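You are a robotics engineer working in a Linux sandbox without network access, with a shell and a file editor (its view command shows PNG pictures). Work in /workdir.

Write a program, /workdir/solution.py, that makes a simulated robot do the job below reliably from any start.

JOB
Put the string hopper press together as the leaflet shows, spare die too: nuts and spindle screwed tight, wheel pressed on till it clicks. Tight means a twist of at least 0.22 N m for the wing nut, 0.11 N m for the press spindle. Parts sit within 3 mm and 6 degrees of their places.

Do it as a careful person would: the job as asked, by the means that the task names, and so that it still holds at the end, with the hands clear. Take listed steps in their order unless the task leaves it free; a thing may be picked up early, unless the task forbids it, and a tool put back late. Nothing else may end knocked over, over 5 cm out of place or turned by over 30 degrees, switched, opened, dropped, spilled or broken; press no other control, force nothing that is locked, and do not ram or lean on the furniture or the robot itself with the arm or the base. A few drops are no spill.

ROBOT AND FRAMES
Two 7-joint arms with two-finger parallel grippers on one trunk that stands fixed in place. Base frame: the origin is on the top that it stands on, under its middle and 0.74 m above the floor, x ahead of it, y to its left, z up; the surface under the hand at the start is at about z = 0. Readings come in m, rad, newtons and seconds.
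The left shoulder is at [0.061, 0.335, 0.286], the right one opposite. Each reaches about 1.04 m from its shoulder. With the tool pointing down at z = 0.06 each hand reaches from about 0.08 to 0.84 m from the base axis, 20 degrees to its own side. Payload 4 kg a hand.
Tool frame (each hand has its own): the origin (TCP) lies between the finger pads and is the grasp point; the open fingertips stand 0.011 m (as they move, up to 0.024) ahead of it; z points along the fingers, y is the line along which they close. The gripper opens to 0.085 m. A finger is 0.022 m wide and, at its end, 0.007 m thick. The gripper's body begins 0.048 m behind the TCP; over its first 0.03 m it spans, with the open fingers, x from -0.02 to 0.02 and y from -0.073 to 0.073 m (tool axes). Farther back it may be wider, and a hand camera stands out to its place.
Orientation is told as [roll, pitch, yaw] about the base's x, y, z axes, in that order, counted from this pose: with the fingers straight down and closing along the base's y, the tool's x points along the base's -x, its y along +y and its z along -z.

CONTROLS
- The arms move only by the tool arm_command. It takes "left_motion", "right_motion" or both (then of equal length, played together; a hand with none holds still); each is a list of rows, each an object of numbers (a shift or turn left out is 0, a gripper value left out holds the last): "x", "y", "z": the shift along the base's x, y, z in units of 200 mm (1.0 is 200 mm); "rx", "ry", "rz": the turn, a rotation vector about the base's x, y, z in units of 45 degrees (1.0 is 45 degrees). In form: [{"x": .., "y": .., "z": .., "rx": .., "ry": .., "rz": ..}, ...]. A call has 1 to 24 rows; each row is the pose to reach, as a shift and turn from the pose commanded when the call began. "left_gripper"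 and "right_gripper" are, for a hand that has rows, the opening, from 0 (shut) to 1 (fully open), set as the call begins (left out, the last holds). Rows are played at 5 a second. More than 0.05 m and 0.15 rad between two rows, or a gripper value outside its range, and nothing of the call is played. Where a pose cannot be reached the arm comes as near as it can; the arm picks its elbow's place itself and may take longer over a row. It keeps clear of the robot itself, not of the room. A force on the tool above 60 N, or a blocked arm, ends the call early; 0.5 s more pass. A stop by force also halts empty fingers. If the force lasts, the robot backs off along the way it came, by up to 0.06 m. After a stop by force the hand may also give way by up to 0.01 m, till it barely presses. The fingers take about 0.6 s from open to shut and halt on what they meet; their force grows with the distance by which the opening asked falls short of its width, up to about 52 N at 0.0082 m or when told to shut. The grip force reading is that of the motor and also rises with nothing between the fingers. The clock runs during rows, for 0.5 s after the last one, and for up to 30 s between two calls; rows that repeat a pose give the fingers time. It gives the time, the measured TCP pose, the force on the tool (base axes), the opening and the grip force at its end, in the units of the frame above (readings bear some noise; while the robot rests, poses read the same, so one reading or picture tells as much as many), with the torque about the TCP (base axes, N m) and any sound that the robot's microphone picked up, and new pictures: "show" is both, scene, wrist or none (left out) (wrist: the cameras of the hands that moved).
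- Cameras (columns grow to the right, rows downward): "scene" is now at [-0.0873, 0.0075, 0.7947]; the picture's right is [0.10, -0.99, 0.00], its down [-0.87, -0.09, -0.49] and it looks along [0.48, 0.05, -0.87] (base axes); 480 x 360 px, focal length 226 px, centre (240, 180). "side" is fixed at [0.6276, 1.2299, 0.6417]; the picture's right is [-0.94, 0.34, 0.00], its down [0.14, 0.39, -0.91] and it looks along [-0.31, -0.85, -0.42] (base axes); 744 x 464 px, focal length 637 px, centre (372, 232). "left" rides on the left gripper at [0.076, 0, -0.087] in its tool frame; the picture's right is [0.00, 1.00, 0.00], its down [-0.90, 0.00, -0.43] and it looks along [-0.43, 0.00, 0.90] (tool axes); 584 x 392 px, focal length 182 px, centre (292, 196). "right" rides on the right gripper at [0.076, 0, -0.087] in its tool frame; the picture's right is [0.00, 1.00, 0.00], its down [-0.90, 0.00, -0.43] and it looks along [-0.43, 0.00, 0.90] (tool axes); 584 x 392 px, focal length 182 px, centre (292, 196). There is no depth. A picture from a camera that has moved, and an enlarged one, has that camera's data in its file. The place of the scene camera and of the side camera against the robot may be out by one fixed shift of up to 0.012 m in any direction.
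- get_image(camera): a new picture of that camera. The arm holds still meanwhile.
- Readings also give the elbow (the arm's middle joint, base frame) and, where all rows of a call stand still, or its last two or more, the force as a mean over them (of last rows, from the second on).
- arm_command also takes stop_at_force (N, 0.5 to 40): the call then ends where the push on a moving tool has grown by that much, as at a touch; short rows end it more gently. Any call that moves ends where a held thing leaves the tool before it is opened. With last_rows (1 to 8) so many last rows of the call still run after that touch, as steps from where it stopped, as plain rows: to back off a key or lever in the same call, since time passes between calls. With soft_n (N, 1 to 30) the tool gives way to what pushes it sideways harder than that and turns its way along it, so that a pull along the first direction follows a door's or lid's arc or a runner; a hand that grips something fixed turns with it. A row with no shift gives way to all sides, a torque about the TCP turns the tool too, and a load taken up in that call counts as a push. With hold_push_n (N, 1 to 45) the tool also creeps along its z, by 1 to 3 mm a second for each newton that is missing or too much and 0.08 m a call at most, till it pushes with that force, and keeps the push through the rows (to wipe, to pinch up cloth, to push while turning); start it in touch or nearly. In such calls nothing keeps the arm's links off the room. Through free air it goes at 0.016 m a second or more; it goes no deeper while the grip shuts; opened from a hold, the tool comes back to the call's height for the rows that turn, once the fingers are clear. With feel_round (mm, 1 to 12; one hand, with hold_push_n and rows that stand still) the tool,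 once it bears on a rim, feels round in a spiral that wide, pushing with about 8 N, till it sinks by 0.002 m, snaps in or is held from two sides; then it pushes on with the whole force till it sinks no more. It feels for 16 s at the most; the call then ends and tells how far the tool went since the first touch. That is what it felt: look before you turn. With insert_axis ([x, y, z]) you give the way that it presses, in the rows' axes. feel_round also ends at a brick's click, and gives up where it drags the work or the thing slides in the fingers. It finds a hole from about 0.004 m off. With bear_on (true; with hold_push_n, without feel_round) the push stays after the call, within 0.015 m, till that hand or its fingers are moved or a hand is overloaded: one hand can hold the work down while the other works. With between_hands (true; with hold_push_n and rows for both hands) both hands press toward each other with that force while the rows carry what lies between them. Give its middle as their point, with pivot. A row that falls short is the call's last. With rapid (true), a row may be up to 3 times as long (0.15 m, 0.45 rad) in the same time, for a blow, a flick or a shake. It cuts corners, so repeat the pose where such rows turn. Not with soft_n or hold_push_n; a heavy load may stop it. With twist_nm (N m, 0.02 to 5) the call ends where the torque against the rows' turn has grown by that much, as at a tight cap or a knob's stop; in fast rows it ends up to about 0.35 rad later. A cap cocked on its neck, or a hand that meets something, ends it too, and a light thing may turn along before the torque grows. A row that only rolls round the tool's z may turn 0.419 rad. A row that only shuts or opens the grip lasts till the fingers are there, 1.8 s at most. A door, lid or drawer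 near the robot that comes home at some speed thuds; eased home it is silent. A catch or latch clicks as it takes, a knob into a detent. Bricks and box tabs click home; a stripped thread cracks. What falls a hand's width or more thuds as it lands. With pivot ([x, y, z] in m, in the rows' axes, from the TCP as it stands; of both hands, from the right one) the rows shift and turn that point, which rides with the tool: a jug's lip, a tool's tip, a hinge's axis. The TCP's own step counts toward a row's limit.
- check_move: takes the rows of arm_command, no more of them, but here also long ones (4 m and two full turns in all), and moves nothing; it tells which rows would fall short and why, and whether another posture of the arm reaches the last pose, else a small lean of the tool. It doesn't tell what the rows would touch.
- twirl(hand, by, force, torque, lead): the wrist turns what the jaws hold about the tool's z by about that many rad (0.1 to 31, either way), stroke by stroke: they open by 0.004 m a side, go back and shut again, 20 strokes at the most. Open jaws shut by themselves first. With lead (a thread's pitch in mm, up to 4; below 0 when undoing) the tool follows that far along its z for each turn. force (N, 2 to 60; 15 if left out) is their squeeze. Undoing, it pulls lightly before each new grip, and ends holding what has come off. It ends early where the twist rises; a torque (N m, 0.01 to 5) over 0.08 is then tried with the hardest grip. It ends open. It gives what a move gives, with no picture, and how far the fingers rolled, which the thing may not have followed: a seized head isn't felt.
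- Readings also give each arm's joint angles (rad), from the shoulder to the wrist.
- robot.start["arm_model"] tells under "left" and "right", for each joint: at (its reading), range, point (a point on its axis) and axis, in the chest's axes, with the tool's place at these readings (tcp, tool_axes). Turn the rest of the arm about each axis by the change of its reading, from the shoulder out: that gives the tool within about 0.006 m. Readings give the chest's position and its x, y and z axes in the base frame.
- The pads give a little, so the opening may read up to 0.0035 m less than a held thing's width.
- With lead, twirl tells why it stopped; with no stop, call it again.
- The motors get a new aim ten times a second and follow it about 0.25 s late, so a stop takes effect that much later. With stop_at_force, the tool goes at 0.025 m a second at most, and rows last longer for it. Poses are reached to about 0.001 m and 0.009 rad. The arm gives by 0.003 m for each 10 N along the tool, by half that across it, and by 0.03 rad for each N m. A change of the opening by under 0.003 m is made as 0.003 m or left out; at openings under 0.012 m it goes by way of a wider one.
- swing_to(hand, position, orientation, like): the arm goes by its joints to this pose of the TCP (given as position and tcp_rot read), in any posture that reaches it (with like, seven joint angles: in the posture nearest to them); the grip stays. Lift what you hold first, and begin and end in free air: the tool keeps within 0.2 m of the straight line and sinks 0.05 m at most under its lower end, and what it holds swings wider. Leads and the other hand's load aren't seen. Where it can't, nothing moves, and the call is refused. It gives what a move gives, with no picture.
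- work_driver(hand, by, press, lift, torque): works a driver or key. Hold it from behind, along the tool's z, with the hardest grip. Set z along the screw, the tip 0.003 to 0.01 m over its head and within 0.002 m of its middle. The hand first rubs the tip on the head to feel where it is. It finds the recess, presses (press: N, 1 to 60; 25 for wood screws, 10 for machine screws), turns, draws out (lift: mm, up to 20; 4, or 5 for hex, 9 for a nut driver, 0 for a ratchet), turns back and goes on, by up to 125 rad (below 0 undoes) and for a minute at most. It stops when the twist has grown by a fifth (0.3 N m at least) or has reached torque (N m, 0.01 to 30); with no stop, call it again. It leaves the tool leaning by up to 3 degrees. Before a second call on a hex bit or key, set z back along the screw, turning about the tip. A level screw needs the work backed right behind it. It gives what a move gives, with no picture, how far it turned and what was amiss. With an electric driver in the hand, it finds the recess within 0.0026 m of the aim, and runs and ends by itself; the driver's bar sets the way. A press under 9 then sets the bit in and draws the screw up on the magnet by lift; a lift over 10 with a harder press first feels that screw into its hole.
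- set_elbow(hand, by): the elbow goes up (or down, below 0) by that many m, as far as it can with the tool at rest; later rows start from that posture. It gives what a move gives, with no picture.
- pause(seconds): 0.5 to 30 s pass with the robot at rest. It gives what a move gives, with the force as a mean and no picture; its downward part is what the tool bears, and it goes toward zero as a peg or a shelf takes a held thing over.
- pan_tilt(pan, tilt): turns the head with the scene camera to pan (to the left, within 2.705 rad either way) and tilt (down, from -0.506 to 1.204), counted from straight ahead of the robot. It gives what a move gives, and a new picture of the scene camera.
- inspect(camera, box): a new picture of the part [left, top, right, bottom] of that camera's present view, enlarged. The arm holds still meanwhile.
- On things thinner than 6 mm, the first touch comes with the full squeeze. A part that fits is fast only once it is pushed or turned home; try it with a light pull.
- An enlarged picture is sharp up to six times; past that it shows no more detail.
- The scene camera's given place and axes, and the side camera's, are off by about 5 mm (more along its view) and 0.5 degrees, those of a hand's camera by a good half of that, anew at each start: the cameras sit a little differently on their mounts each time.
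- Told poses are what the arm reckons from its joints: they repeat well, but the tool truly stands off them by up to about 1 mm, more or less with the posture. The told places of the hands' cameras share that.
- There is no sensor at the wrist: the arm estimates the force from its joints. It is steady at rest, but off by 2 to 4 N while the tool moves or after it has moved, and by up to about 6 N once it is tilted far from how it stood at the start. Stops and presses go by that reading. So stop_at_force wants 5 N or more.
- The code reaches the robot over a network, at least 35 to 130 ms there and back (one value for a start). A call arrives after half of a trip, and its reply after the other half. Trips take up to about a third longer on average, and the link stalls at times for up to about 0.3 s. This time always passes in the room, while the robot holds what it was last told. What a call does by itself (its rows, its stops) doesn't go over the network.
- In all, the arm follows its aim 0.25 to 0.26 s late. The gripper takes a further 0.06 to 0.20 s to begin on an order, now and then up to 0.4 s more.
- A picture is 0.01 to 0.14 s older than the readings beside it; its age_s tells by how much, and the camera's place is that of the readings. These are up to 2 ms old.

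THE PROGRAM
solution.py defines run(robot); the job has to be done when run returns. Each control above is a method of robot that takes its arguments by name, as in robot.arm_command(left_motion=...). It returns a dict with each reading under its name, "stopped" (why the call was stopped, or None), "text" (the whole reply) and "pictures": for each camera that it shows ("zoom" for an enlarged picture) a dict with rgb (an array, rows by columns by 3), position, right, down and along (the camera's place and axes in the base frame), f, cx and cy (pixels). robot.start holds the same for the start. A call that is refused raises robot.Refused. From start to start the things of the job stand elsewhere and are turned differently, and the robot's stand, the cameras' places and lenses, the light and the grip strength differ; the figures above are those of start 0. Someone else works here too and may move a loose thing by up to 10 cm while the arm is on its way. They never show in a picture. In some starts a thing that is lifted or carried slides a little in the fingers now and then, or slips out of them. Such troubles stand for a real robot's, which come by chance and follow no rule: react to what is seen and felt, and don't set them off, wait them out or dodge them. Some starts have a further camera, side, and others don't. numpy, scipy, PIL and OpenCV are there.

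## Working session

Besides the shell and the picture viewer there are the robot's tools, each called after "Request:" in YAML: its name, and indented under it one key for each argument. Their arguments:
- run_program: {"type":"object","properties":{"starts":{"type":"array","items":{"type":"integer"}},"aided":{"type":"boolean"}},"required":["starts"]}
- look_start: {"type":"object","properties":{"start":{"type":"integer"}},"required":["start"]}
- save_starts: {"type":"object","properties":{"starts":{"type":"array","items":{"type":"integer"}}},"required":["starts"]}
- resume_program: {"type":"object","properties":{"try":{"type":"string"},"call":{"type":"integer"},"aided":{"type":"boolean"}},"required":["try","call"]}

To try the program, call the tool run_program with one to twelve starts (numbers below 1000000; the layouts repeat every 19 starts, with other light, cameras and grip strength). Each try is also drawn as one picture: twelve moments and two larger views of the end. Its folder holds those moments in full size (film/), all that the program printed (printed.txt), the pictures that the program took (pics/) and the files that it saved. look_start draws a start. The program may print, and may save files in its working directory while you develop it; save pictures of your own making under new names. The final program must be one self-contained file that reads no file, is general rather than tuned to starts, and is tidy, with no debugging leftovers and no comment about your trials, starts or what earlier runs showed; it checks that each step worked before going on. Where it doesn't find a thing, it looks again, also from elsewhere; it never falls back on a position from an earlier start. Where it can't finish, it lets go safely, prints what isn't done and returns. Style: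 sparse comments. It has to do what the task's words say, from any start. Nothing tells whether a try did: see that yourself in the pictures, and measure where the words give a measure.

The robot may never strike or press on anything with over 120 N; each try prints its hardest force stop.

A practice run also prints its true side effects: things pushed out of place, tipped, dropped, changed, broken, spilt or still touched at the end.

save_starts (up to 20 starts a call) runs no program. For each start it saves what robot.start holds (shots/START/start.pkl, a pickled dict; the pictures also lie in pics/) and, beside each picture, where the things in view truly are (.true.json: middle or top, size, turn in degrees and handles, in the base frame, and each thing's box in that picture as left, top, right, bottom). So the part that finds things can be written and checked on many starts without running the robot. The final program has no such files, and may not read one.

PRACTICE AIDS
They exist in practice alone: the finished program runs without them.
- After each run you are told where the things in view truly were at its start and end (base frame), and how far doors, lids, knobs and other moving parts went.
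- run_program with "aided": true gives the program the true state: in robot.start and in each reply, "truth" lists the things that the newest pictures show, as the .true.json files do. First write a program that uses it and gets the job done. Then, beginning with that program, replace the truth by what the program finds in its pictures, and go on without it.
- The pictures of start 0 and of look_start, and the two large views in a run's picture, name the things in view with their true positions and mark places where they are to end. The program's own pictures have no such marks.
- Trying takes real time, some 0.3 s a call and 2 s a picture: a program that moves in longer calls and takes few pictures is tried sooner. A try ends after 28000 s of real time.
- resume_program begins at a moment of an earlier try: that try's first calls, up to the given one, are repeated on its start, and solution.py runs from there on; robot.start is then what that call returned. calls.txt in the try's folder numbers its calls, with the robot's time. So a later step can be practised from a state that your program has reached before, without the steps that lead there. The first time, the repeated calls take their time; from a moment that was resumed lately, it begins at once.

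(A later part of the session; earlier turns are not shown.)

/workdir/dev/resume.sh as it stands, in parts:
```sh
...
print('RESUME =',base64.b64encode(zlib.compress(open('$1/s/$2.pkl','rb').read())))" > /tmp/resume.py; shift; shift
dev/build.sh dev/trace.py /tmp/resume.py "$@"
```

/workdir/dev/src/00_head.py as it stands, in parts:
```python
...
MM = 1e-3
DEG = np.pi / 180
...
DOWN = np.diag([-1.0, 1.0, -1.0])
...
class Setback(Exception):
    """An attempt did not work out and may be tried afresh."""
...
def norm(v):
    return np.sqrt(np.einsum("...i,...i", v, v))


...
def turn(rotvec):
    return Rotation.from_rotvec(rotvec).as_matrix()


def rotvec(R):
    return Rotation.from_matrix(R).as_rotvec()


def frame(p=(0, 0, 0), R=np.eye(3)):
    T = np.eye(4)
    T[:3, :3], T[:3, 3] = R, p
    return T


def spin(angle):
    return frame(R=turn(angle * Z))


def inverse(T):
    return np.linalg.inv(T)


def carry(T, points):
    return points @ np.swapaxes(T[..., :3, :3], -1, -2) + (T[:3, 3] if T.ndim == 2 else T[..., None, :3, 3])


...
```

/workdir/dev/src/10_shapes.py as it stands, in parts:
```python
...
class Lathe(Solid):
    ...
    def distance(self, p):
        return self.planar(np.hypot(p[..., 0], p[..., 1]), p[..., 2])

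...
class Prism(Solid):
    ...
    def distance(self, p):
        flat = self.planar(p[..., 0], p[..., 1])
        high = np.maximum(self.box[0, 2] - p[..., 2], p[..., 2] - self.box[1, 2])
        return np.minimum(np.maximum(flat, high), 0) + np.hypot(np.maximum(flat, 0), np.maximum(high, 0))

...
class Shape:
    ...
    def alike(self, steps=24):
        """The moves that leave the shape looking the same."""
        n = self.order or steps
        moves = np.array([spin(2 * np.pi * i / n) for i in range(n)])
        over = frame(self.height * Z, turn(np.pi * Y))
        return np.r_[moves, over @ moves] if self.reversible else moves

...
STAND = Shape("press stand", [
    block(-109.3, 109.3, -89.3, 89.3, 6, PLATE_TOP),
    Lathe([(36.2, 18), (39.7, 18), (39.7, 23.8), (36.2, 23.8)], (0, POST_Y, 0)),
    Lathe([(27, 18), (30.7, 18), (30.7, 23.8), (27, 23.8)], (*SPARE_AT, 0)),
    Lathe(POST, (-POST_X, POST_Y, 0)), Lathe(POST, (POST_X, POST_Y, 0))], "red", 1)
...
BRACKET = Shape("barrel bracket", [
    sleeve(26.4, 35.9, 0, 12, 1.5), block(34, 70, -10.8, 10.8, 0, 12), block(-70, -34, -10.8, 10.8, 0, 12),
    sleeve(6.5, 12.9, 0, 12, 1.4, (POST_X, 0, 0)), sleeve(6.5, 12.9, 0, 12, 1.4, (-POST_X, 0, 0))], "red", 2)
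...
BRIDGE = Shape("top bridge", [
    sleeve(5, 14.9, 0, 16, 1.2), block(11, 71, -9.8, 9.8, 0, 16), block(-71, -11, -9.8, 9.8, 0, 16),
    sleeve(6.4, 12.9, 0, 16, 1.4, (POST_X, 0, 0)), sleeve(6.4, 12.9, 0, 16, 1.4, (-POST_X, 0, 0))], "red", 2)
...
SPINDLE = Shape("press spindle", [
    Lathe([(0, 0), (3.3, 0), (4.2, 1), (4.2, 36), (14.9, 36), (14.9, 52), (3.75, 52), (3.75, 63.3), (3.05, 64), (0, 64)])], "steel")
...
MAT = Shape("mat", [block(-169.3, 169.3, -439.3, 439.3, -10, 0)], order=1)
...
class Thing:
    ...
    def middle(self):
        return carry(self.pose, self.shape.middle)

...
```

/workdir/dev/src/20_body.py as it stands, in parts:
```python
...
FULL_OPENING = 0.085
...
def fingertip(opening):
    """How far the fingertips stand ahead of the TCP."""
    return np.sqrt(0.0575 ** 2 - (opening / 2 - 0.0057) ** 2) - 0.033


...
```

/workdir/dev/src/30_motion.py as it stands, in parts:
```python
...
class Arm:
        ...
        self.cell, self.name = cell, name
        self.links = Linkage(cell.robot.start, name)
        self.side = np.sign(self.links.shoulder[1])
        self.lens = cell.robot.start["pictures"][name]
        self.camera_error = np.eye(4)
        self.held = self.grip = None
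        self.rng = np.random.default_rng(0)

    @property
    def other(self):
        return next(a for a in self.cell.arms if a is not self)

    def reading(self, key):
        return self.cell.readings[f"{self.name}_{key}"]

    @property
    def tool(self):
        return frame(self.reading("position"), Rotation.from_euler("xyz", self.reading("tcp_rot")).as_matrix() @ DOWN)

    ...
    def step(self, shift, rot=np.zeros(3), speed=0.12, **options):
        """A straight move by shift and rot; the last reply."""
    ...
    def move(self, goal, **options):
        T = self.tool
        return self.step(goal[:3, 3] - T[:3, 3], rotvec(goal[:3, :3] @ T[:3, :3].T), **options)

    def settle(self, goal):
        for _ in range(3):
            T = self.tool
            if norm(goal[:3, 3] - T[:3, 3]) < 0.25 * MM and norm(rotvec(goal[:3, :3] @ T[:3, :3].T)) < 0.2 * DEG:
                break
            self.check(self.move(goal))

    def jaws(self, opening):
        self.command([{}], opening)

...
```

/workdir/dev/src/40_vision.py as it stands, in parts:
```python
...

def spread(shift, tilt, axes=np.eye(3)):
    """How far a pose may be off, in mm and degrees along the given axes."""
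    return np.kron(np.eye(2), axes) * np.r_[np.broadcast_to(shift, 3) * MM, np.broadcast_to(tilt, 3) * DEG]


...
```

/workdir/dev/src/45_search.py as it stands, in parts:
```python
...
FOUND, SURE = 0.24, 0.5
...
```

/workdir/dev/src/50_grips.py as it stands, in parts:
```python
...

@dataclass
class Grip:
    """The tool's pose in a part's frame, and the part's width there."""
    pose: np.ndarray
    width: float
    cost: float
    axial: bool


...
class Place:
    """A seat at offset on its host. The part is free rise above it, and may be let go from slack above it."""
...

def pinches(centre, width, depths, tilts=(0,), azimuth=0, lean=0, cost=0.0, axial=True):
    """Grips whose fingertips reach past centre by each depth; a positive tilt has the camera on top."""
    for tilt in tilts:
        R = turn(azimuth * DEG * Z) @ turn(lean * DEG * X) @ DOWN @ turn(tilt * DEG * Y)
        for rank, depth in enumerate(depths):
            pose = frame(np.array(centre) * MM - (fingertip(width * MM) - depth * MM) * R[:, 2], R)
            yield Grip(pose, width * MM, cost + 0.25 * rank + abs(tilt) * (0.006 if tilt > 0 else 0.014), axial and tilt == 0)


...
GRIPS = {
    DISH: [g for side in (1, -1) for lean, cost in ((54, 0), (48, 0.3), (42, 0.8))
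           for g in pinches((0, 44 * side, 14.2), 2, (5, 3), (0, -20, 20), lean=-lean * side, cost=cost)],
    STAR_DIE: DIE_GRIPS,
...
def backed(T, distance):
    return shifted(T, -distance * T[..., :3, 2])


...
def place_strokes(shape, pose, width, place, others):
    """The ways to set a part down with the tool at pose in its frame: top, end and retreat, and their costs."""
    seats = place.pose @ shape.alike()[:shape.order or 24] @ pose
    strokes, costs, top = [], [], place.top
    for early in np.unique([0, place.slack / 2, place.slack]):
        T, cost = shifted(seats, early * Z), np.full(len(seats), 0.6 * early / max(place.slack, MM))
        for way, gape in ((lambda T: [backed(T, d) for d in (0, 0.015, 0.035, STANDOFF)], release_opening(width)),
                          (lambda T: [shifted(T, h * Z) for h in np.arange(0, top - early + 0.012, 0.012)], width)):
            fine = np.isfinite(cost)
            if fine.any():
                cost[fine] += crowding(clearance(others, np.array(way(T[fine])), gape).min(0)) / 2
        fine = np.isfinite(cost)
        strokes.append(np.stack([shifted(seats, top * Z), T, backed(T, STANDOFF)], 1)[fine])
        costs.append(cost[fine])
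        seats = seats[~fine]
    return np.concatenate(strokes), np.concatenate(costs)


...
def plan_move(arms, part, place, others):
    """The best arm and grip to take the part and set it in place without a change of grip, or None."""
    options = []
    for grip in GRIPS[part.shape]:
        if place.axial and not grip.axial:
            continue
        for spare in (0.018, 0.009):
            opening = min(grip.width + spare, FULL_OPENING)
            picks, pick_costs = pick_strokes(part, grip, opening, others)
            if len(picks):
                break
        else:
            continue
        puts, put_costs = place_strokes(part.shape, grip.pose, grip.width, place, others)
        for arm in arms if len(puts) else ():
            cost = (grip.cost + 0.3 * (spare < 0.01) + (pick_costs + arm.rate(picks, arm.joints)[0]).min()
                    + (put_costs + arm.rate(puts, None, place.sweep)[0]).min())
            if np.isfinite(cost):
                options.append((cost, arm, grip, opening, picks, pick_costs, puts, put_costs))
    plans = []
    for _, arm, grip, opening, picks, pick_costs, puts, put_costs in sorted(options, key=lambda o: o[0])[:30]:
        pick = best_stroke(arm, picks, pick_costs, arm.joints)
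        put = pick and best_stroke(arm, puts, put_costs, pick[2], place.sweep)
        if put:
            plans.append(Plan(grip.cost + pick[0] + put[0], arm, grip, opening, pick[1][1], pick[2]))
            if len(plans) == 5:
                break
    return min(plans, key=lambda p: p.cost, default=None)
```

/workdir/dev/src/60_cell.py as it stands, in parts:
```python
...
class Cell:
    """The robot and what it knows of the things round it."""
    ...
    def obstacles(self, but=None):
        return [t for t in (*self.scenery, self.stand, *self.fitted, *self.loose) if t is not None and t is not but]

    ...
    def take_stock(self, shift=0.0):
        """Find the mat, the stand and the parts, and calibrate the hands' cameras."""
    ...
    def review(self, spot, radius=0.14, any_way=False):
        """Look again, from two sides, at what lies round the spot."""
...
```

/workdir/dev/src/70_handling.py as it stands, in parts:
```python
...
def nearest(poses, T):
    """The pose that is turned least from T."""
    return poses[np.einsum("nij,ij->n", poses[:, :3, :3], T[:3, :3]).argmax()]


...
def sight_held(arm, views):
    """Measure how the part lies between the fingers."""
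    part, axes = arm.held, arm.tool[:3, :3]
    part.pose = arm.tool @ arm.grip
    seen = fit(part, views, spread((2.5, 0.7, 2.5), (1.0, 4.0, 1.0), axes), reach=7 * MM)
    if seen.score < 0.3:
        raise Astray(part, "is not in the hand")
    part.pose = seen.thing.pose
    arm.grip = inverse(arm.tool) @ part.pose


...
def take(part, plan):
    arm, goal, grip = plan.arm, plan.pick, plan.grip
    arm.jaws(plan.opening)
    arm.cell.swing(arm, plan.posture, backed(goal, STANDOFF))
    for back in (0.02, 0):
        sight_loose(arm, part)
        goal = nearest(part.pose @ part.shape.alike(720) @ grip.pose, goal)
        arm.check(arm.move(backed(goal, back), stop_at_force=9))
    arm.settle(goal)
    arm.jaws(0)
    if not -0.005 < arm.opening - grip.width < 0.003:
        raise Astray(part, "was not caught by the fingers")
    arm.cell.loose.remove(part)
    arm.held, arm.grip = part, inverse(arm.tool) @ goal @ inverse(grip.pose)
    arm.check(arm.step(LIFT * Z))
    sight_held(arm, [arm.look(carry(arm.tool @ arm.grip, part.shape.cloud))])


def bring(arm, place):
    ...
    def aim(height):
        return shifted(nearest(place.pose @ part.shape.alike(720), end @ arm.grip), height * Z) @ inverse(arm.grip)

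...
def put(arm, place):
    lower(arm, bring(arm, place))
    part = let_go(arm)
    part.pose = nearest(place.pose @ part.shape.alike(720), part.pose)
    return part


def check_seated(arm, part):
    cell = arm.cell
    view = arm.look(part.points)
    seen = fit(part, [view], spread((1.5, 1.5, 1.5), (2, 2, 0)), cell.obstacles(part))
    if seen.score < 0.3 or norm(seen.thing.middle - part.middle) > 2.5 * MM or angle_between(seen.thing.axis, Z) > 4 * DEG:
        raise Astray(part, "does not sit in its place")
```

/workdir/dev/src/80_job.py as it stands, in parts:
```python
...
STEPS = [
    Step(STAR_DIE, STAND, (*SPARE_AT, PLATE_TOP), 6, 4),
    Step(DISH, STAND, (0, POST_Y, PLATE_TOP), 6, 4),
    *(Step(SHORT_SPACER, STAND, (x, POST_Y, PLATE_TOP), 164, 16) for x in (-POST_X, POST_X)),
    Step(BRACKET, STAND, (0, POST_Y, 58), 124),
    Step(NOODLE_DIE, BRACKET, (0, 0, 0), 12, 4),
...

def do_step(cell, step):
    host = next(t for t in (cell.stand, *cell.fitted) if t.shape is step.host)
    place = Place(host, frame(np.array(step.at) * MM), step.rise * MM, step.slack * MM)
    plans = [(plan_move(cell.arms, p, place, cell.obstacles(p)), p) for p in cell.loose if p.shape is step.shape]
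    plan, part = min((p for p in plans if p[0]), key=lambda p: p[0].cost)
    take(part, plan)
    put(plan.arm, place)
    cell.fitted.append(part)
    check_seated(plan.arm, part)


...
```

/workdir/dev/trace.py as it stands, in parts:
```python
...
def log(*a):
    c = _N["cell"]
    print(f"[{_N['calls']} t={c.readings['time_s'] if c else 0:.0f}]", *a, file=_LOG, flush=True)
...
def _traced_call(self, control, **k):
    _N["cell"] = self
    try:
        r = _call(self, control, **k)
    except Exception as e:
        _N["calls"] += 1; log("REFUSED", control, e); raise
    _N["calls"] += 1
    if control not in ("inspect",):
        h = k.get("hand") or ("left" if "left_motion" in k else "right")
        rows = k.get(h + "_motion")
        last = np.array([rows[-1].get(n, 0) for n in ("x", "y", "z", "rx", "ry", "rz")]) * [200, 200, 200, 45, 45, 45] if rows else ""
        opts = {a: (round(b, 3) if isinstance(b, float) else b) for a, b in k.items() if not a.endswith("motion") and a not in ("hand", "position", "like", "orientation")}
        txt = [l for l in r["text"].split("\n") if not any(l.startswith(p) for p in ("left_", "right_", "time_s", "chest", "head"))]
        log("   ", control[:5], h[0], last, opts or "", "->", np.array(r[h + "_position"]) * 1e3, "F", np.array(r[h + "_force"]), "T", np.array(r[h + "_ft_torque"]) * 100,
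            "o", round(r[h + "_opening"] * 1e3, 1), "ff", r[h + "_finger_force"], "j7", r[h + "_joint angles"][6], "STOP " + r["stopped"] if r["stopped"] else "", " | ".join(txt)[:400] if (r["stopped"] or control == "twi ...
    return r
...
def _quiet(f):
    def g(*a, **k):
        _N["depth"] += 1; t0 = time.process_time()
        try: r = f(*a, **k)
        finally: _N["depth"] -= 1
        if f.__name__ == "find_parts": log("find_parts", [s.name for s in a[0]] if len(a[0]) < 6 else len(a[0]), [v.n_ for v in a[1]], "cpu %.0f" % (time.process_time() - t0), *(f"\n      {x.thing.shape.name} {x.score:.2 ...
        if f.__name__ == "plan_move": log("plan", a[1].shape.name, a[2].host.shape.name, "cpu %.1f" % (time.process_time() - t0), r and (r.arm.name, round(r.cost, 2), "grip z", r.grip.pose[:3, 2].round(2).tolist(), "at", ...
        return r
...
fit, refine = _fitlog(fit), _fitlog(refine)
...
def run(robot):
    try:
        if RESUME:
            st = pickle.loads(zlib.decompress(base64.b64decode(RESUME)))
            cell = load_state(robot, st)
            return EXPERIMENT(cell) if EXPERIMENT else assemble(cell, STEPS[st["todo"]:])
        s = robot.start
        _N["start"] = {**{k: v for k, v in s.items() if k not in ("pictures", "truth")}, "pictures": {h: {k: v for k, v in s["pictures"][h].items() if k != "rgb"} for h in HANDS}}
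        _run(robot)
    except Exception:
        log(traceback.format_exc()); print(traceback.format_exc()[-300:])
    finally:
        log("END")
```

View /workdir/pics/a.png

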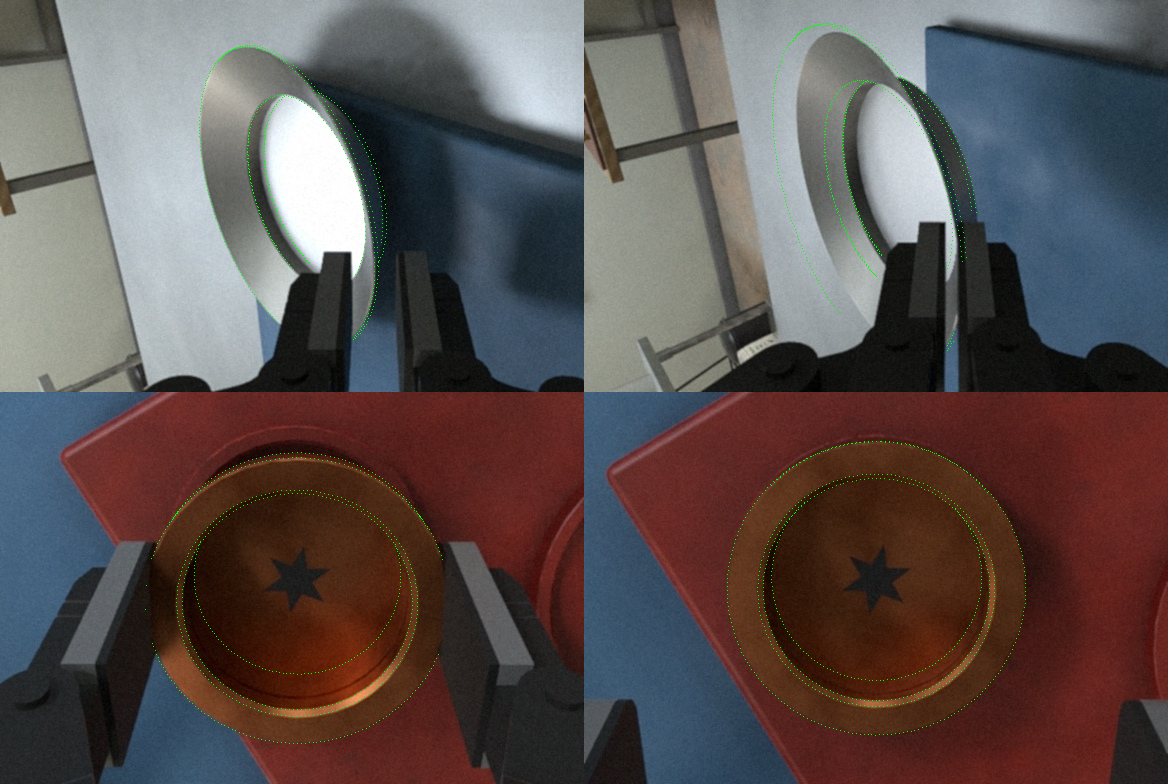

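```bash
cd /workdir; python3 - <<'EOF'
def sub(p,a,b,n=1):
    s=open(p).read(); assert a in s,(p,a); open(p,'w').write(s.replace(a,b))
p='dev/src/40_vision.py'
sub(p,'''def spread(shift, tilt, axes=np.eye(3)):
    """How far a pose may be off, in mm and degrees along the given axes."""
    return np.kron(np.eye(2), axes) * np.r_[np.broadcast_to(shift, 3) * MM, np.broadcast_to(tilt, 3) * DEG]
''','''def spread(shift, tilt, axes=np.eye(3), lever=np.zeros(3)):
    """How far a pose may be off, in mm and degrees along the given axes; lever leads from the pivot to its middle."""
    freedom = np.kron(np.eye(2), axes) * np.r_[np.broadcast_to(shift, 3) * MM, np.broadcast_to(tilt, 3) * DEG]
    freedom[:3, 3:] = np.cross(freedom[3:, 3:].T, lever).T
    return freedom
''')
p='dev/src/30_motion.py'
sub(p,'''        for _ in range(3):
            T = self.tool
            if norm(goal[:3, 3] - T[:3, 3]) < 0.25 * MM and norm(rotvec(goal[:3, :3] @ T[:3, :3].T)) < 0.2 * DEG:''','''        for _ in range(3):
            T = self.tool
            if norm(goal[:3, 3] - T[:3, 3]) < 0.6 * MM and norm(rotvec(goal[:3, :3] @ T[:3, :3].T)) < 0.4 * DEG:''')
p='dev/src/50_grips.py'
sub(p,'''    """The tool's pose in a part's frame, and the part's width there."""
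    pose: np.ndarray
    width: float
    cost: float
    axial: bool
''','''    """The tool's pose in a part's frame before and after the fingers shut, and the part's width there."""
    pose: np.ndarray
    shut: np.ndarray
    width: float
    cost: float
    axial: bool
''')
sub(p,'''    @property
    def top(self):''','''    def seats(self, shape, steps):
        """The poses in which the shape may end here."""
        n = 2 if shape in (BRACKET, BRIDGE) and self.host.shape is STAND else steps
        return self.pose @ np.array([spin(2 * np.pi * i / n) for i in range(n)])

    @property
    def top(self):''')
sub(p,'''def pinches(centre, width, depths, tilts=(0,), azimuth=0, lean=0, cost=0.0, axial=True):
    """Grips whose fingertips reach past centre by each depth; a positive tilt has the camera on top."""
    for tilt in tilts:
        R = turn(azimuth * DEG * Z) @ turn(lean * DEG * X) @ DOWN @ turn(tilt * DEG * Y)
        for rank, depth in enumerate(depths):
            pose = frame(np.array(centre) * MM - (fingertip(width * MM) - depth * MM) * R[:, 2], R)
            yield Grip(pose, width * MM, cost + 0.25 * rank + abs(tilt) * (0.006 if tilt > 0 else 0.014), axial and tilt == 0)
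''','''def pinches(centre, width, depths, tilts=(0,), azimuth=0, leans=(0, 0), cost=0.0, axial=True):
    """Grips whose fingertips reach past centre by each depth; a positive tilt has the camera on top."""
    for tilt in tilts:
        axes = [turn(azimuth * DEG * Z) @ turn(lean * DEG * X) @ DOWN @ turn(tilt * DEG * Y) for lean in leans]
        for rank, depth in enumerate(depths):
            poses = [frame(np.array(centre) * MM - (fingertip(width * MM) - depth * MM) * R[:, 2], R) for R in axes]
            yield Grip(*poses, width * MM, cost + 0.25 * rank + abs(tilt) * (0.006 if tilt > 0 else 0.014), axial and tilt == 0)
''')
sub(p,'''for lean, cost in ((54, 0), (48, 0.3), (42, 0.8))
           for g in pinches((0, 44 * side, 14.2), 2, (5, 3), (0, -20, 20), lean=-lean * side, cost=cost)],''','''for lean, cost in ((56, 0), (52, 0.3), (48, 0.7), (42, 1.4))
           for g in pinches((0, 44 * side, 14.2), 3, (5, 3), (0, -20, 20), leans=(-lean * side, -56 * side), cost=cost)],''')
sub(p,"seats = place.pose @ shape.alike()[:shape.order or 24] @ pose","seats = place.seats(shape, 24) @ pose")
sub(p,"place_strokes(part.shape, grip.pose, grip.width, place, others)","place_strokes(part.shape, grip.shut, grip.width, place, others)")
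p='dev/src/70_handling.py'
sub(p,'''    part, axes = arm.held, arm.tool[:3, :3]
    part.pose = arm.tool @ arm.grip
    seen = fit(part, views, spread((2.5, 0.7, 2.5), (1.0, 4.0, 1.0), axes), reach=7 * MM)
    if seen.score < 0.3:
''','''    part, T = arm.held, arm.tool
    part.pose = T @ arm.grip
    about_pads = T[:3, :3], part.middle - carry(T, 0.014 * Z)
    seen = fit(part, views, spread((2, 0.7, 2), (1, 3, 1), *about_pads), reach=6 * MM)
    if seen.score < SURE:
        wide = fit(part, views, spread((5, 1, 5), (4, 10, 4), *about_pads), reach=0.018, rounds=4)
        seen = wide if wide.score > seen.score + 0.03 else seen
    if seen.score < 0.3:
''')
sub(p,"goal @ inverse(grip.pose)","goal @ inverse(grip.shut)")
sub(p,"nearest(place.pose @ part.shape.alike(720), end @ arm.grip)","nearest(place.seats(part.shape, 720), end @ arm.grip)")
sub(p,"nearest(place.pose @ part.shape.alike(720), part.pose)","nearest(place.seats(part.shape, 720), part.pose)")
sub(p,'''def check_seated(''','''def free_places(cell, part):
    """Places where the part could stand upright for a change of grip, the roomiest first."""
    if part.shape is SPINDLE:
        return [Place(cell.socket, frame(0.5 * MM * Z), 0.021, 0.004)]
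    grid = np.array([(x, y, 0) for x in np.arange(-0.13, 0.131, 0.02) for y in np.arange(-0.4, 0.401, 0.02)])
    grid = grid[(np.abs(grid[:, :2]) < MAT.box[1, :2] - part.shape.radius).all(1)]
    spots = carry(cell.mat.pose, grid)
    room = np.min([t.distance(spots + 0.012 * Z) for t in cell.obstacles(part) if t is not cell.mat], 0) - part.shape.radius
    merit = np.where(room > 0.012, np.minimum(room, 0.08) - 0.1 * norm(spots - part.middle), -np.inf)
    places = []
    while len(places) < 5 and np.isfinite(merit.max()):
        places.append(Place(cell.mat, frame(grid[merit.argmax()])))
        merit[norm(grid - grid[merit.argmax()]) < 0.07] = -np.inf
    return places


def check_seated(''')
s=open('dev/src/80_job.py').read()
s=s[:s.index('def do_step')]+'''def fetch(cell, shape, place):
    """Take a part of that shape with a grip that suits the place; the arm that holds it."""
    for _ in range(3):
        parts = [p for p in cell.loose if p.shape is shape]
        if not parts:
            raise Missing(shape)
        plans = [(plan, p) for p in parts for plan in [plan_move(cell.arms, p, place, cell.obstacles(p))] if plan]
        if plans:
            plan, part = min(plans, key=lambda p: p[0].cost)
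            take(part, plan)
            return plan.arm
        stand_up(cell, parts)
    raise Setback(f"no grip suits the {shape.name}")


def stand_up(cell, parts):
    for part in parts:
        for rest in free_places(cell, part):
            plan = plan_move(cell.arms, part, rest, cell.obstacles(part))
            if plan:
                take(part, plan)
                cell.loose.append(put(plan.arm, rest))
                return
    raise Setback(f"the {parts[0].shape.name} cannot be taken where it lies")


def do_step(cell, step):
    host = next(t for t in (cell.stand, *cell.fitted) if t.shape is step.host)
    place = Place(host, frame(np.array(step.at) * MM), step.rise * MM, step.slack * MM)
    arm = next((a for a in cell.arms if a.held), None) or fetch(cell, step.shape, place)
    part = put(arm, place)
    cell.fitted.append(part)
    check_seated(arm, part)


def recover(cell, trouble):
    for arm in list(cell.busy):
        if arm.held and arm.opening < 1.5 * MM:
            arm.held = None
            cell.review(arm.tool[:3, 3], 0.2, any_way=True)
            return
    if isinstance(trouble, Astray) and trouble.thing in cell.loose:
        for arm in cell.busy:
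            arm.jaws(FULL_OPENING if arm.opening < 0.002 else arm.opening)
            arm.move(backed(arm.tool, 0.04))
        cell.review(trouble.thing.middle)
    else:
        raise trouble


def assemble(cell, todo):
    while todo:
        for attempt in range(4):
            try:
                do_step(cell, todo[0])
                break
            except Setback as trouble:
                recover(cell, trouble)
        todo.pop(0)


def run(robot):
    cell, todo = Cell(robot), list(STEPS)
    cell.take_stock()
    assemble(cell, todo)
'''
s=s.replace('''@dataclass
class Step:''','''class Missing(Setback):
    def __init__(self, shape):
        super().__init__(f"the {shape.name} was not found")


@dataclass
class Step:''')
open('dev/src/80_job.py','w').write(s)
sub('dev/trace.py','''"cpu %.0f" % (time.process_time() - t0), *(f"\\n''','''"cpu %.0f" % (time.process_time() - t0), *(f"\\n  found''')
sub('dev/trace.py','''round(r.cost, 2)''','''"%.2f" % r.cost''')
sub('dev/trace.py','''r.grip.pose[:3, 3] * 1e3,''','''str(r.grip.pose[:3, 3] * 1e3),''')
sub('dev/trace.py','''" | ".join(txt)[:400] if''','''" | ".join(l for l in txt if not l.startswith("stopped"))[:400] if''')
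sub('dev/trace.py','''"STOP " + r["stopped"] if''','''"STOP " + r["stopped"][:140] if''')
sub('dev/trace.py','''print(traceback.format_exc()[-300:])''','''print(traceback.format_exc().splitlines()[-1])''')
EOF
cat > dev/lg.sh <<'EOF'
#!/bin/bash
# usage: lg.sh run [from-call [to-call]] : the log without tracebacks
awk -v a=${2:-0} -v b=${3:-99999} '/^\[/{n=substr($1,2)+0} n>=a && n<=b' $1/log.txt | grep -v "^  File\|^    [a-zA-Z ~^]" | cut -c1-${W:-220}
EOF
chmod +x dev/lg.sh; dev/build.sh dev/trace.py
```

```text
(no output)
```

Request:
run_program:
  starts: [0,1]

```text
start 0: the program ran to its end; ended at 178 s after 109 calls; force stops 0; side effects: none; picture: runs/011_start0/film.png
truly, at the start (base frame, m): press stand middle [0.31, 0.015, 0.101], turned -90.0 degrees; steel catch dish middle [0.464, 0.447, 0.02], turned -99.0 degrees; short spacer middle [0.098, 0.084, 0.01], turned 82.0 degrees; long spacer middle [0.18, 0.269, 0.05], turned 3.0 degrees; short spacer middle [0.235, 0.442, 0.03], turned -13.0 degrees; long spacer middle [0.088, -0.067, 0.01], turned -91.0 degrees; barrel bracket middle [0.425, -0.275, 0.028], turned -90.0 degrees; brass noodle die middle [0.169, 0.406, 0.019], turned 12.0 degrees; copper star die middle [0.307, 0.408, 0.019], turned -132.0 degrees; brass barrel middle [0.56, 0.32, 0.025], turned -92.0 degrees; wooden piston middle [0.331, 0.22, 0.036], turned 171.0 degrees; top bridge middle [0.335, -0.275, 0.03], turned -90.0 degrees; wing nut middle [0.215, -0.369, 0.019], turned -102.0 degrees; wing nut middle [0.233, -0.131, 0.019], turned -81.0 degrees; press spindle middle [0.167, 0.012, 0.025], turned 21.0 degrees; black hand wheel middle [0.122, -0.213, 0.015], turned 163.0 degrees
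truly, at the end (base frame, m): press stand middle [0.31, 0.015, 0.101], turned -90.0 degrees; steel catch dish middle [0.34, 0.016, 0.038], turned -174.0 degrees; short spacer middle [0.098, 0.084, 0.01], turned 82.0 degrees; long spacer middle [0.18, 0.269, 0.05], turned 3.0 degrees; short spacer middle [0.34, 0.094, 0.048], turned -98.0 degrees; long spacer middle [0.088, -0.067, 0.01], turned -91.0 degrees; barrel bracket middle [0.425, -0.275, 0.028], turned -90.0 degrees; brass noodle die middle [0.169, 0.406, 0.019], turned 12.0 degrees; copper star die middle [0.261, 0.075, 0.037], turned 94.0 degrees; brass barrel middle [0.56, 0.32, 0.025], turned -92.0 degrees; wooden piston middle [0.331, 0.22, 0.036], turned 171.0 degrees; top bridge middle [0.335, -0.275, 0.03], turned -90.0 degrees; wing nut middle [0.215, -0.369, 0.019], turned -102.0 degrees; wing nut middle [0.233, -0.131, 0.019], turned -81.0 degrees; press spindle middle [0.167, 0.012, 0.025], turned 21.0 degrees; black hand wheel middle [0.122, -0.213, 0.015], turned 163.0 degrees
<run_path>.Setback: the short spacer cannot be taken where it lies

start 1: the program ran to its end; ended at 82 s after 47 calls; force stops 0; side effects: none; picture: runs/011_start1/film.png
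truly, at the start (base frame, m): press stand middle [0.36, -0.035, 0.101], turned -90.0 degrees; steel catch dish middle [0.495, 0.349, 0.02], turned 100.0 degrees; short spacer middle [0.175, 0.154, 0.02], turned -145.0 degrees; long spacer middle [0.174, 0.361, 0.04], turned -146.0 degrees; short spacer middle [0.251, 0.349, 0.03], turned -160.0 degrees; long spacer middle [0.204, -0.023, 0.05], turned -154.0 degrees; barrel bracket middle [0.475, -0.325, 0.028], turned -90.0 degrees; brass noodle die middle [0.162, 0.292, 0.009], turned -87.0 degrees; copper star die middle [0.338, 0.368, 0.019], turned 146.0 degrees; brass barrel middle [0.428, 0.236, 0.041], turned 112.0 degrees; wooden piston middle [0.4, 0.161, 0.036], turned 89.0 degrees; top bridge middle [0.385, -0.325, 0.03], turned -90.0 degrees; wing nut middle [0.148, -0.223, 0.009], turned -19.0 degrees; wing nut middle [0.167, -0.169, 0.009], turned 60.0 degrees; press spindle middle [0.312, -0.422, 0.025], turned -23.0 degrees; black hand wheel middle [0.241, -0.34, 0.019], turned -52.0 degrees
truly, at the end (base frame, m): press stand middle [0.36, -0.035, 0.101], turned -90.0 degrees; steel catch dish middle [0.495, 0.349, 0.02], turned 100.0 degrees; short spacer middle [0.175, 0.154, 0.02], turned -145.0 degrees; long spacer middle [0.174, 0.361, 0.04], turned -146.0 degrees; short spacer middle [0.251, 0.349, 0.03], turned -160.0 degrees; long spacer middle [0.204, -0.023, 0.05], turned -154.0 degrees; barrel bracket middle [0.475, -0.325, 0.028], turned -90.0 degrees; brass noodle die middle [0.162, 0.292, 0.009], turned -87.0 degrees; copper star die middle [0.337, 0.369, 0.019], turned 145.0 degrees; brass barrel middle [0.428, 0.236, 0.041], turned 112.0 degrees; wooden piston middle [0.4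, 0.161, 0.036], turned 89.0 degrees; top bridge middle [0.385, -0.325, 0.03], turned -90.0 degrees; wing nut middle [0.148, -0.223, 0.009], turned -19.0 degrees; wing nut middle [0.167, -0.169, 0.009], turned 60.0 degrees; press spindle middle [0.312, -0.422, 0.025], turned -23.0 degrees; black hand wheel middle [0.241, -0.34, 0.019], turned -52.0 degrees
<run_path>.Setback: stopped in row 3 (left hand): the held thing left the tool; the commanded pose is now the measured one
```

```bash
cd /workdir; dev/lg.sh runs/011_start1 42; dev/lg.sh runs/011_start0 48 | grep -v "swing\|plan short"
```

```text
[42 t=77]     arm_c l [ -5.3   1.1 -19.2  -0.2  -0.1   0.1] {'stop_at_force': 9} -> [341.4 366.1  37.2] F [ 1.1 -0.7  0.3] T [11. 23. 13.] o 77.3 ff 0.0 j7 -1.873  
[43 t=78]     arm_c l [-0.3  0.7 -0.3  0.4  0.3  0.1]  -> [341.7 367.2  36.9] F [ 1.1 -0.1  0.4] T [10. 16. -3.] o 77.3 ff 0.1 j7 -1.887  
[44 t=78]     arm_c l [-0.6 -0.4  0.  -0.1 -0.   0.1]  -> [340.3 366.3  36.7] F [0.4 0.  0.2] T [-9. 23.  1.] o 77.3 ff 0.0 j7 -1.887  
[45 t=79]     arm_c l [ 0.8  0.5  0.2 -0.2 -0.1  0.1]  -> [340.9 366.4  36.9] F [ 0.2 -0.1 -1.1] T [17. 39.  8.] o 77.3 ff 0.1 j7 -1.881  
[46 t=81]     arm_c l [0 0 0 0 0 0] {'left_gripper': 0.0} -> [341.1 366.5  37. ] F [ 0.4 -0.7 -0.4] T [11. 32.  8.] o 56.8 ff 43.1 j7 -1.883  
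[47 t=82]     arm_c l [ 0.  0. 60.  0.  0.  0.]  -> [341.5 367.1  97.2] F [ 3.2  0.7 -1.1] T [ 9. 70. -1.] o 33.1 ff 2.6 j7 -1.981 STOP stopped in row 3 (left hand): the held thing left the tool; the commanded pose is no
[47 t=82] !!!! SETBACK stopped in row 3 (left hand): the held thing left the tool; the commanded pose is now the measured one
[47 t=82] Traceback (most recent call last):
    _run(robot)
<run_path>.Setback: stopped in row 3 (left hand): the held thing left the tool; the commanded pose is now the measured one

[47 t=82] END
[50 t=89] sight_stand press stand [50] score 0.66 n 804 d [ 1.4 -0.6  0.2] r [0.  0.  0.1] at [310.7  15.6 104.2] tilt 0.0
[51 t=90]     arm_c l [ 1.2 -1.  -0.   0.1  0.2  0.1]  -> [259.5  72.5 242.8] F [-1.4 -1.2 -1.2] T [  5. -31. -13.] o 58.8 ff 51.5 j7 -2.194  
[52 t=97]     arm_c l [  -0.2    0.2 -168.9   -0.     0.1    0. ] {'stop_at_force': 9} -> [259.5  72.5  73.8] F [-2.  -0.4  1.1] T [ -7. -19. -18.] o 58.8 ff 51.2 j7 -2.231  
[53 t=97] sight_held star die [53] score 0.58 n 760 d [ 1.   0.6 -0. ] r [-0.   0.1 -0. ] at [261.6  75.7  55.3] tilt 0.4
[54 t=97] sight_stand press stand [54, 53] score 0.54 n 965 d [ 0.3 -0.1 -0.8] r [ 0.   0.  -0.2] at [311.   15.5 103.2] tilt 0.0
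[55 t=98]     arm_c l [-0.7 -0.2 -1.3 -0.  -0.4 -0.2]  -> [258.3  72.9  72.3] F [-1.7 -0.9  0.6] T [ -1. -19. -13.] o 58.8 ff 51.9 j7 -2.246  
[56 t=99]     arm_c l [ 0.5 -0.6  0.2 -0.   0.2 -0.2]  -> [258.4  71.6  73.1] F [-2.  -1.3 -0.4] T [  3. -19. -12.] o 58.8 ff 52.0 j7 -2.241  
[57 t=99]     arm_c l [ 0.4  0.7 -0.6 -0.   0.2  0.3]  -> [258.7  72.3  72.2] F [-2.5 -1.8 -0.1] T [ 10. -37. -14.] o 58.8 ff 51.9 j7 -2.231  
[58 t=101]     arm_c l [  0.1  -0.  -18.7   0.   -0.3  -0.2] {'stop_at_force': 10} -> [259.4  72.1  55.3] F [-2.1 -1.2  6.1] T [ -7. -49.  -5.] o 58.8 ff 51.4 j7 -2.246  
[59 t=102]     arm_c l [0 0 0 0 0 0] {'left_gripper': 0.821} -> [259.4  72.2  55.2] F [-2.3 -0.8  2. ] T [-12. -42.  -9.] o 69.6 ff 0.1 j7 -2.246  
[60 t=105]     arm_c l [ -8.1 -13.7  57.8   0.    0.    0. ] {'stop_at_force': 12} -> [251.2  58.7 112. ] F [-1.  -0.2  0.5] T [ -6.   0. -13.] o 69.6 ff 0.1 j7 -2.253  
[61 t=105] check_seated star die [61] score 0.60 n 782 d [ 0.5 -0.4  0.8] r [-0.2  0.  -0. ] at [261.5  75.1  36.8] tilt 0.2
[61 t=105] ==== STEP 1 catch dish
[61 t=105] plan catch dish press stand cpu 1.2 ('left', '2.37', 'grip z', [0.0, -0.83, -0.56], 'at', '[ 0. 60. 25.]', 'open', 0.020999999999999998)
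[62 t=108]     arm_c l [0 0 0 0 0 0] {'left_gripper': 0.247} -> [251.1  58.9 111.5] F [-0.8 -0.2  0.6] T [ -7.   2. -15.] o 20.8 ff 0.1 j7 -2.253  
[66 t=116] sight_loose catch dish [66] score 0.47 n 877 d [ 1.  -0.6 -0.1] r [-0.  0.  0.] at [465.5 446.9  19.4] tilt 0.0
[67 t=119]     arm_c l [ 24.4 -24.  -22.3   0.1   0.1  -0.2] {'stop_at_force': 9} -> [410.8 500.8  46.4] F [-2.8 -2.1  0.2] T [ -6. -11.  17.] o 20.8 ff 0.0 j7 -1.646  
[68 t=119] sight_loose catch dish [68] score 0.45 n 811 d [ 0.1 -0.2  0.1] r [-0. -0.  0.] at [465.7 446.7  19.5] tilt 0.0
[69 t=120]     arm_c l [ 12.3 -11.7 -11.2   0.1   0.1  -0.2] {'stop_at_force': 9} -> [423.5 488.6  35.6] F [-2.1 -1.9  0.2] T [-15.  -4.  27.] o 20.8 ff 0.1 j7 -1.635  
[70 t=121]     arm_c l [-0.4  0.5 -0.4 -0.1 -0.3  0.2]  -> [422.9 490.   34.8] F [-2.  -2.3  0.4] T [-13.  -9.  29.] o 20.8 ff 0.0 j7 -1.634  
[71 t=122]     arm_c l [ 0.2 -0.9  0.4 -0.1 -0.3  0.2]  -> [422.9 488.9  35.3] F [-2.  -2.  -0.2] T [-25.  -9.  16.] o 20.8 ff 0.1 j7 -1.616  
[72 t=123]     arm_c l [ 0.2  0.2 -0.1 -0.2  0.2 -0.3]  -> [422.9 489.3  35.3] F [-1.5 -1.4 -0.8] T [-31.  -5.   6.] o 20.8 ff 0.0 j7 -1.627  
[73 t=124]     arm_c l [0 0 0 0 0 0] {'left_gripper': 0.0} -> [422.9 489.2  35.2] F [-1.9 -1.6 -0.7] T [-27.  -6.  10.] o 4.4 ff 48.7 j7 -1.628  
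[74 t=125]     arm_c l [ 0.  0. 60.  0.  0.  0.]  -> [423. 489.  95.] F [-1.5 -3.  -1.3] T [ 5. -4. -2.] o 4.4 ff 48.2 j7 -1.758  
[75 t=125] sight_held catch dish [75] score 0.48 n 705 d [-0.3 -1.3  1.1] r [ 2.2 -0.1 -0.1] at [467.1 445.5  79.7] tilt 2.1
[75 t=125] sight_held catch dish [75] score 0.49 n 705 d [-0.4 -1.4  1.3] r [ 2.3 -0.2 -0.1] at [467.3 445.4  79.6] tilt 2.1
[78 t=130] sight_stand press stand [78] score 0.57 n 935 d [-0.4 -0.1 -0.4] r [0.  0.  0.1] at [310.6  15.5 103.6] tilt 0.0
[79 t=131]     arm_c l [-0.2  0.2 -0.2 -0.   0.1  0.4]  -> [371.   69.1 241.7] F [-1.  -2.8 -2. ] T [ 19. -26. -32.] o 4.4 ff 48.2 j7 -2.438  
[80 t=138]     arm_c l [  -0.1   -0.2 -169.2   -0.     0.1   -0.3] {'stop_at_force': 9} -> [370.6  68.5  72. ] F [-2.2 -1.2  1.2] T [ 39. -42.   2.] o 4.4 ff 48.4 j7 -2.147  
[81 t=138] sight_held catch dish [81] score 0.40 n 694 d [-0.   0.8 -1.5] r [ 0.   0.1 -0.1] at [341.4  16.5  54.5] tilt 0.1
[81 t=138] sight_held catch dish [81] score 0.40 n 692 d [-0.   0.8 -1.5] r [ 0.  -0.  -0.1] at [341.4  16.6  54.6] tilt 0.2
[82 t=138] sight_stand press stand [82, 81] score 0.42 n 1087 d [ 0.1 -0.5  0. ] r [ 0.  0. -0.] at [310.7  15.  104. ] tilt 0.0
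[83 t=139]     arm_c l [-0.5 -1.5  0.7 -0.1 -0.1 -0.3]  -> [370.7  67.5  73.4] F [-1.4 -0.8  0.4] T [ 25. -32. -17.] o 4.4 ff 48.3 j7 -2.159  
[84 t=140]     arm_c l [-0.6 -0.5 -0.7 -0.1 -0.5  0.3]  -> [370.8  67.1  72.1] F [-2.2 -0.8  0.5] T [ 25. -34.  -5.] o 4.4 ff 48.2 j7 -2.142  
[85 t=141]     arm_c l [-0.7 -0.1  0.6  0.3  0.   0.3]  -> [369.6  67.3  73.2] F [-1.4 -0.9 -0.4] T [ 16. -17. -21.] o 4.4 ff 48.2 j7 -2.138  
[86 t=142]     arm_c l [  0.5  -0.3 -19.5   0.2   0.1  -0.3] {'stop_at_force': 10} -> [369.2  66.1  54.3] F [-2.9 -0.9  3.1] T [16. -8.  7.] o 4.4 ff 48.5 j7 -2.129  
[87 t=143]     arm_c l [0 0 0 0 0 0] {'left_gripper': 0.181} -> [370.1  66.4  54.1] F [-1.3 -1.4  3.4] T [ 14.  -6. -10.] o 15.6 ff 0.1 j7 -2.131  
[88 t=146]     arm_c l [24.2 42.1 35.2  0.   0.   0. ] {'stop_at_force': 12} -> [394.1 109.3  88.3] F [-1.2 -3.  -1.6] T [  1.  -7. -27.] o 15.9 ff 0.0 j7 -2.175  
[89 t=146] check_seated catch dish [89] score 0.55 n 584 d [0.5 0.9 0.2] r [ 0.2 -0.1  0. ] at [341.2  15.9  37.6] tilt 0.2
[89 t=146] ==== STEP 2 short spacer
[90 t=150]     arm_c l [0 0 0 0 0 0] {'left_gripper': 0.471} -> [393.8 108.9  88.2] F [-1.2 -2.9 -1.5] T [  0. -10. -24.] o 40.0 ff 0.1 j7 -2.175  
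[93 t=154] sight_loose short spacer [93] score 0.78 n 294 d [-0.3  0.2 -0.2] r [-0. -0.  0.] at [235.2 442.   29.7] tilt 0.0
[94 t=156]     arm_c l [-26.4  15.4 -26.    0.2   0.1  -0.3] {'stop_at_force': 9} -> [259.3 428.   60. ] F [-0.8 -0.9  1.5] T [  2. -28.   5.] o 40.0 ff 0.0 j7 -2.527  
[95 t=156] sight_loose short spacer [95] score 0.76 n 333 d [ 0.  -0.1  0.1] r [-0.  0.  0.] at [235.2 441.9  29.8] tilt 0.0
[96 t=158]     arm_c l [-13.3   7.6 -12.7  -0.4  -0.    0.3] {'stop_at_force': 9} -> [246.  435.4  47.3] F [ 0.2 -2.3  1.9] T [ 16. -35. -32.] o 40.0 ff 0.1 j7 -2.513  
[97 t=159]     arm_c l [0 0 0 0 0 0] {'left_gripper': 0.0} -> [246.1 435.5  47.4] F [ 0.3 -1.9  2.6] T [ 19. -38. -41.] o 20.4 ff 51.6 j7 -2.515  
[98 t=160]     arm_c l [ 0.  0. 60.  0.  0.  0.]  -> [246.4 435.6 107.5] F [-2.1 -0.3 -0.3] T [ 13. -35. -24.] o 20.4 ff 51.8 j7 -2.494  
[99 t=160] sight_held short spacer [99] score 0.83 n 234 d [ 0.5 -0.3  0.5] r [-0.1 -0.4 -0.2] at [234.8 442.   90. ] tilt 0.5
[102 t=166]     arm_c l [  0.2   0.1 -11.1  -0.1  -0.    0.1] {'stop_at_force': 9} -> [333.9  83.6 241.2] F [-4.4 -2.3  1.1] T [ -7. -15. -25.] o 20.4 ff 51.9 j7 -2.447  
[103 t=166] sight_held short spacer [103] score 0.75 n 241 d [0.5 0.8 0.7] r [-0.  -0.1  0.1] at [341.5  95.6 223.7] tilt 0.3
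[104 t=166] sight_stand press stand [104, 103] score 0.39 n 86 d [0.9 0.1 0.3] r [0.  0.  0.1] at [311.6  15.1 104.3] tilt 0.0
[105 t=166]     arm_c l [-0.3 -0.4  0.6  0.3 -0.1  0.3]  -> [333.9  83.4 242. ] F [-3.6 -3.   0.6] T [ -2. -11. -21.] o 20.4 ff 51.7 j7 -2.443  
[106 t=174]     arm_c l [  -0.3   -0.2 -177.2   -0.2   -0.1   -0.2] {'stop_at_force': 10} -> [333.7  82.8  65.3] F [-1.8 -2.1  3. ] T [-1. -3.  3.] o 20.4 ff 51.9 j7 -2.66  
[107 t=175]     arm_c l [0 0 0 0 0 0] {'left_gripper': 0.369} -> [333.7  82.9  64.1] F [-1.9 -2.7  2.1] T [-8. -9. -1.] o 31.6 ff 0.1 j7 -2.66  
[108 t=178]     arm_c l [-23.1 -40.1  38.2   0.    0.    0. ] {'stop_at_force': 12} -> [309.9  42.9 103. ] F [-1.8  0.4 -0.1] T [-15. -18. -32.] o 31.6 ff 0.0 j7 -2.625  
[109 t=178] check_seated short spacer [109] score 0.76 n 241 d [ 0.3 -0.  -1.4] r [ 0.2 -0.5 -0. ] at [341.5  95.3  47. ] tilt 0.6
[109 t=178] ==== STEP 3 short spacer
[109 t=178] !!!! SETBACK the short spacer cannot be taken where it lies
[109 t=178] Traceback (most recent call last):
    _run(robot)
<run_path>.Setback: the short spacer cannot be taken where it lies

[109 t=178] END
```

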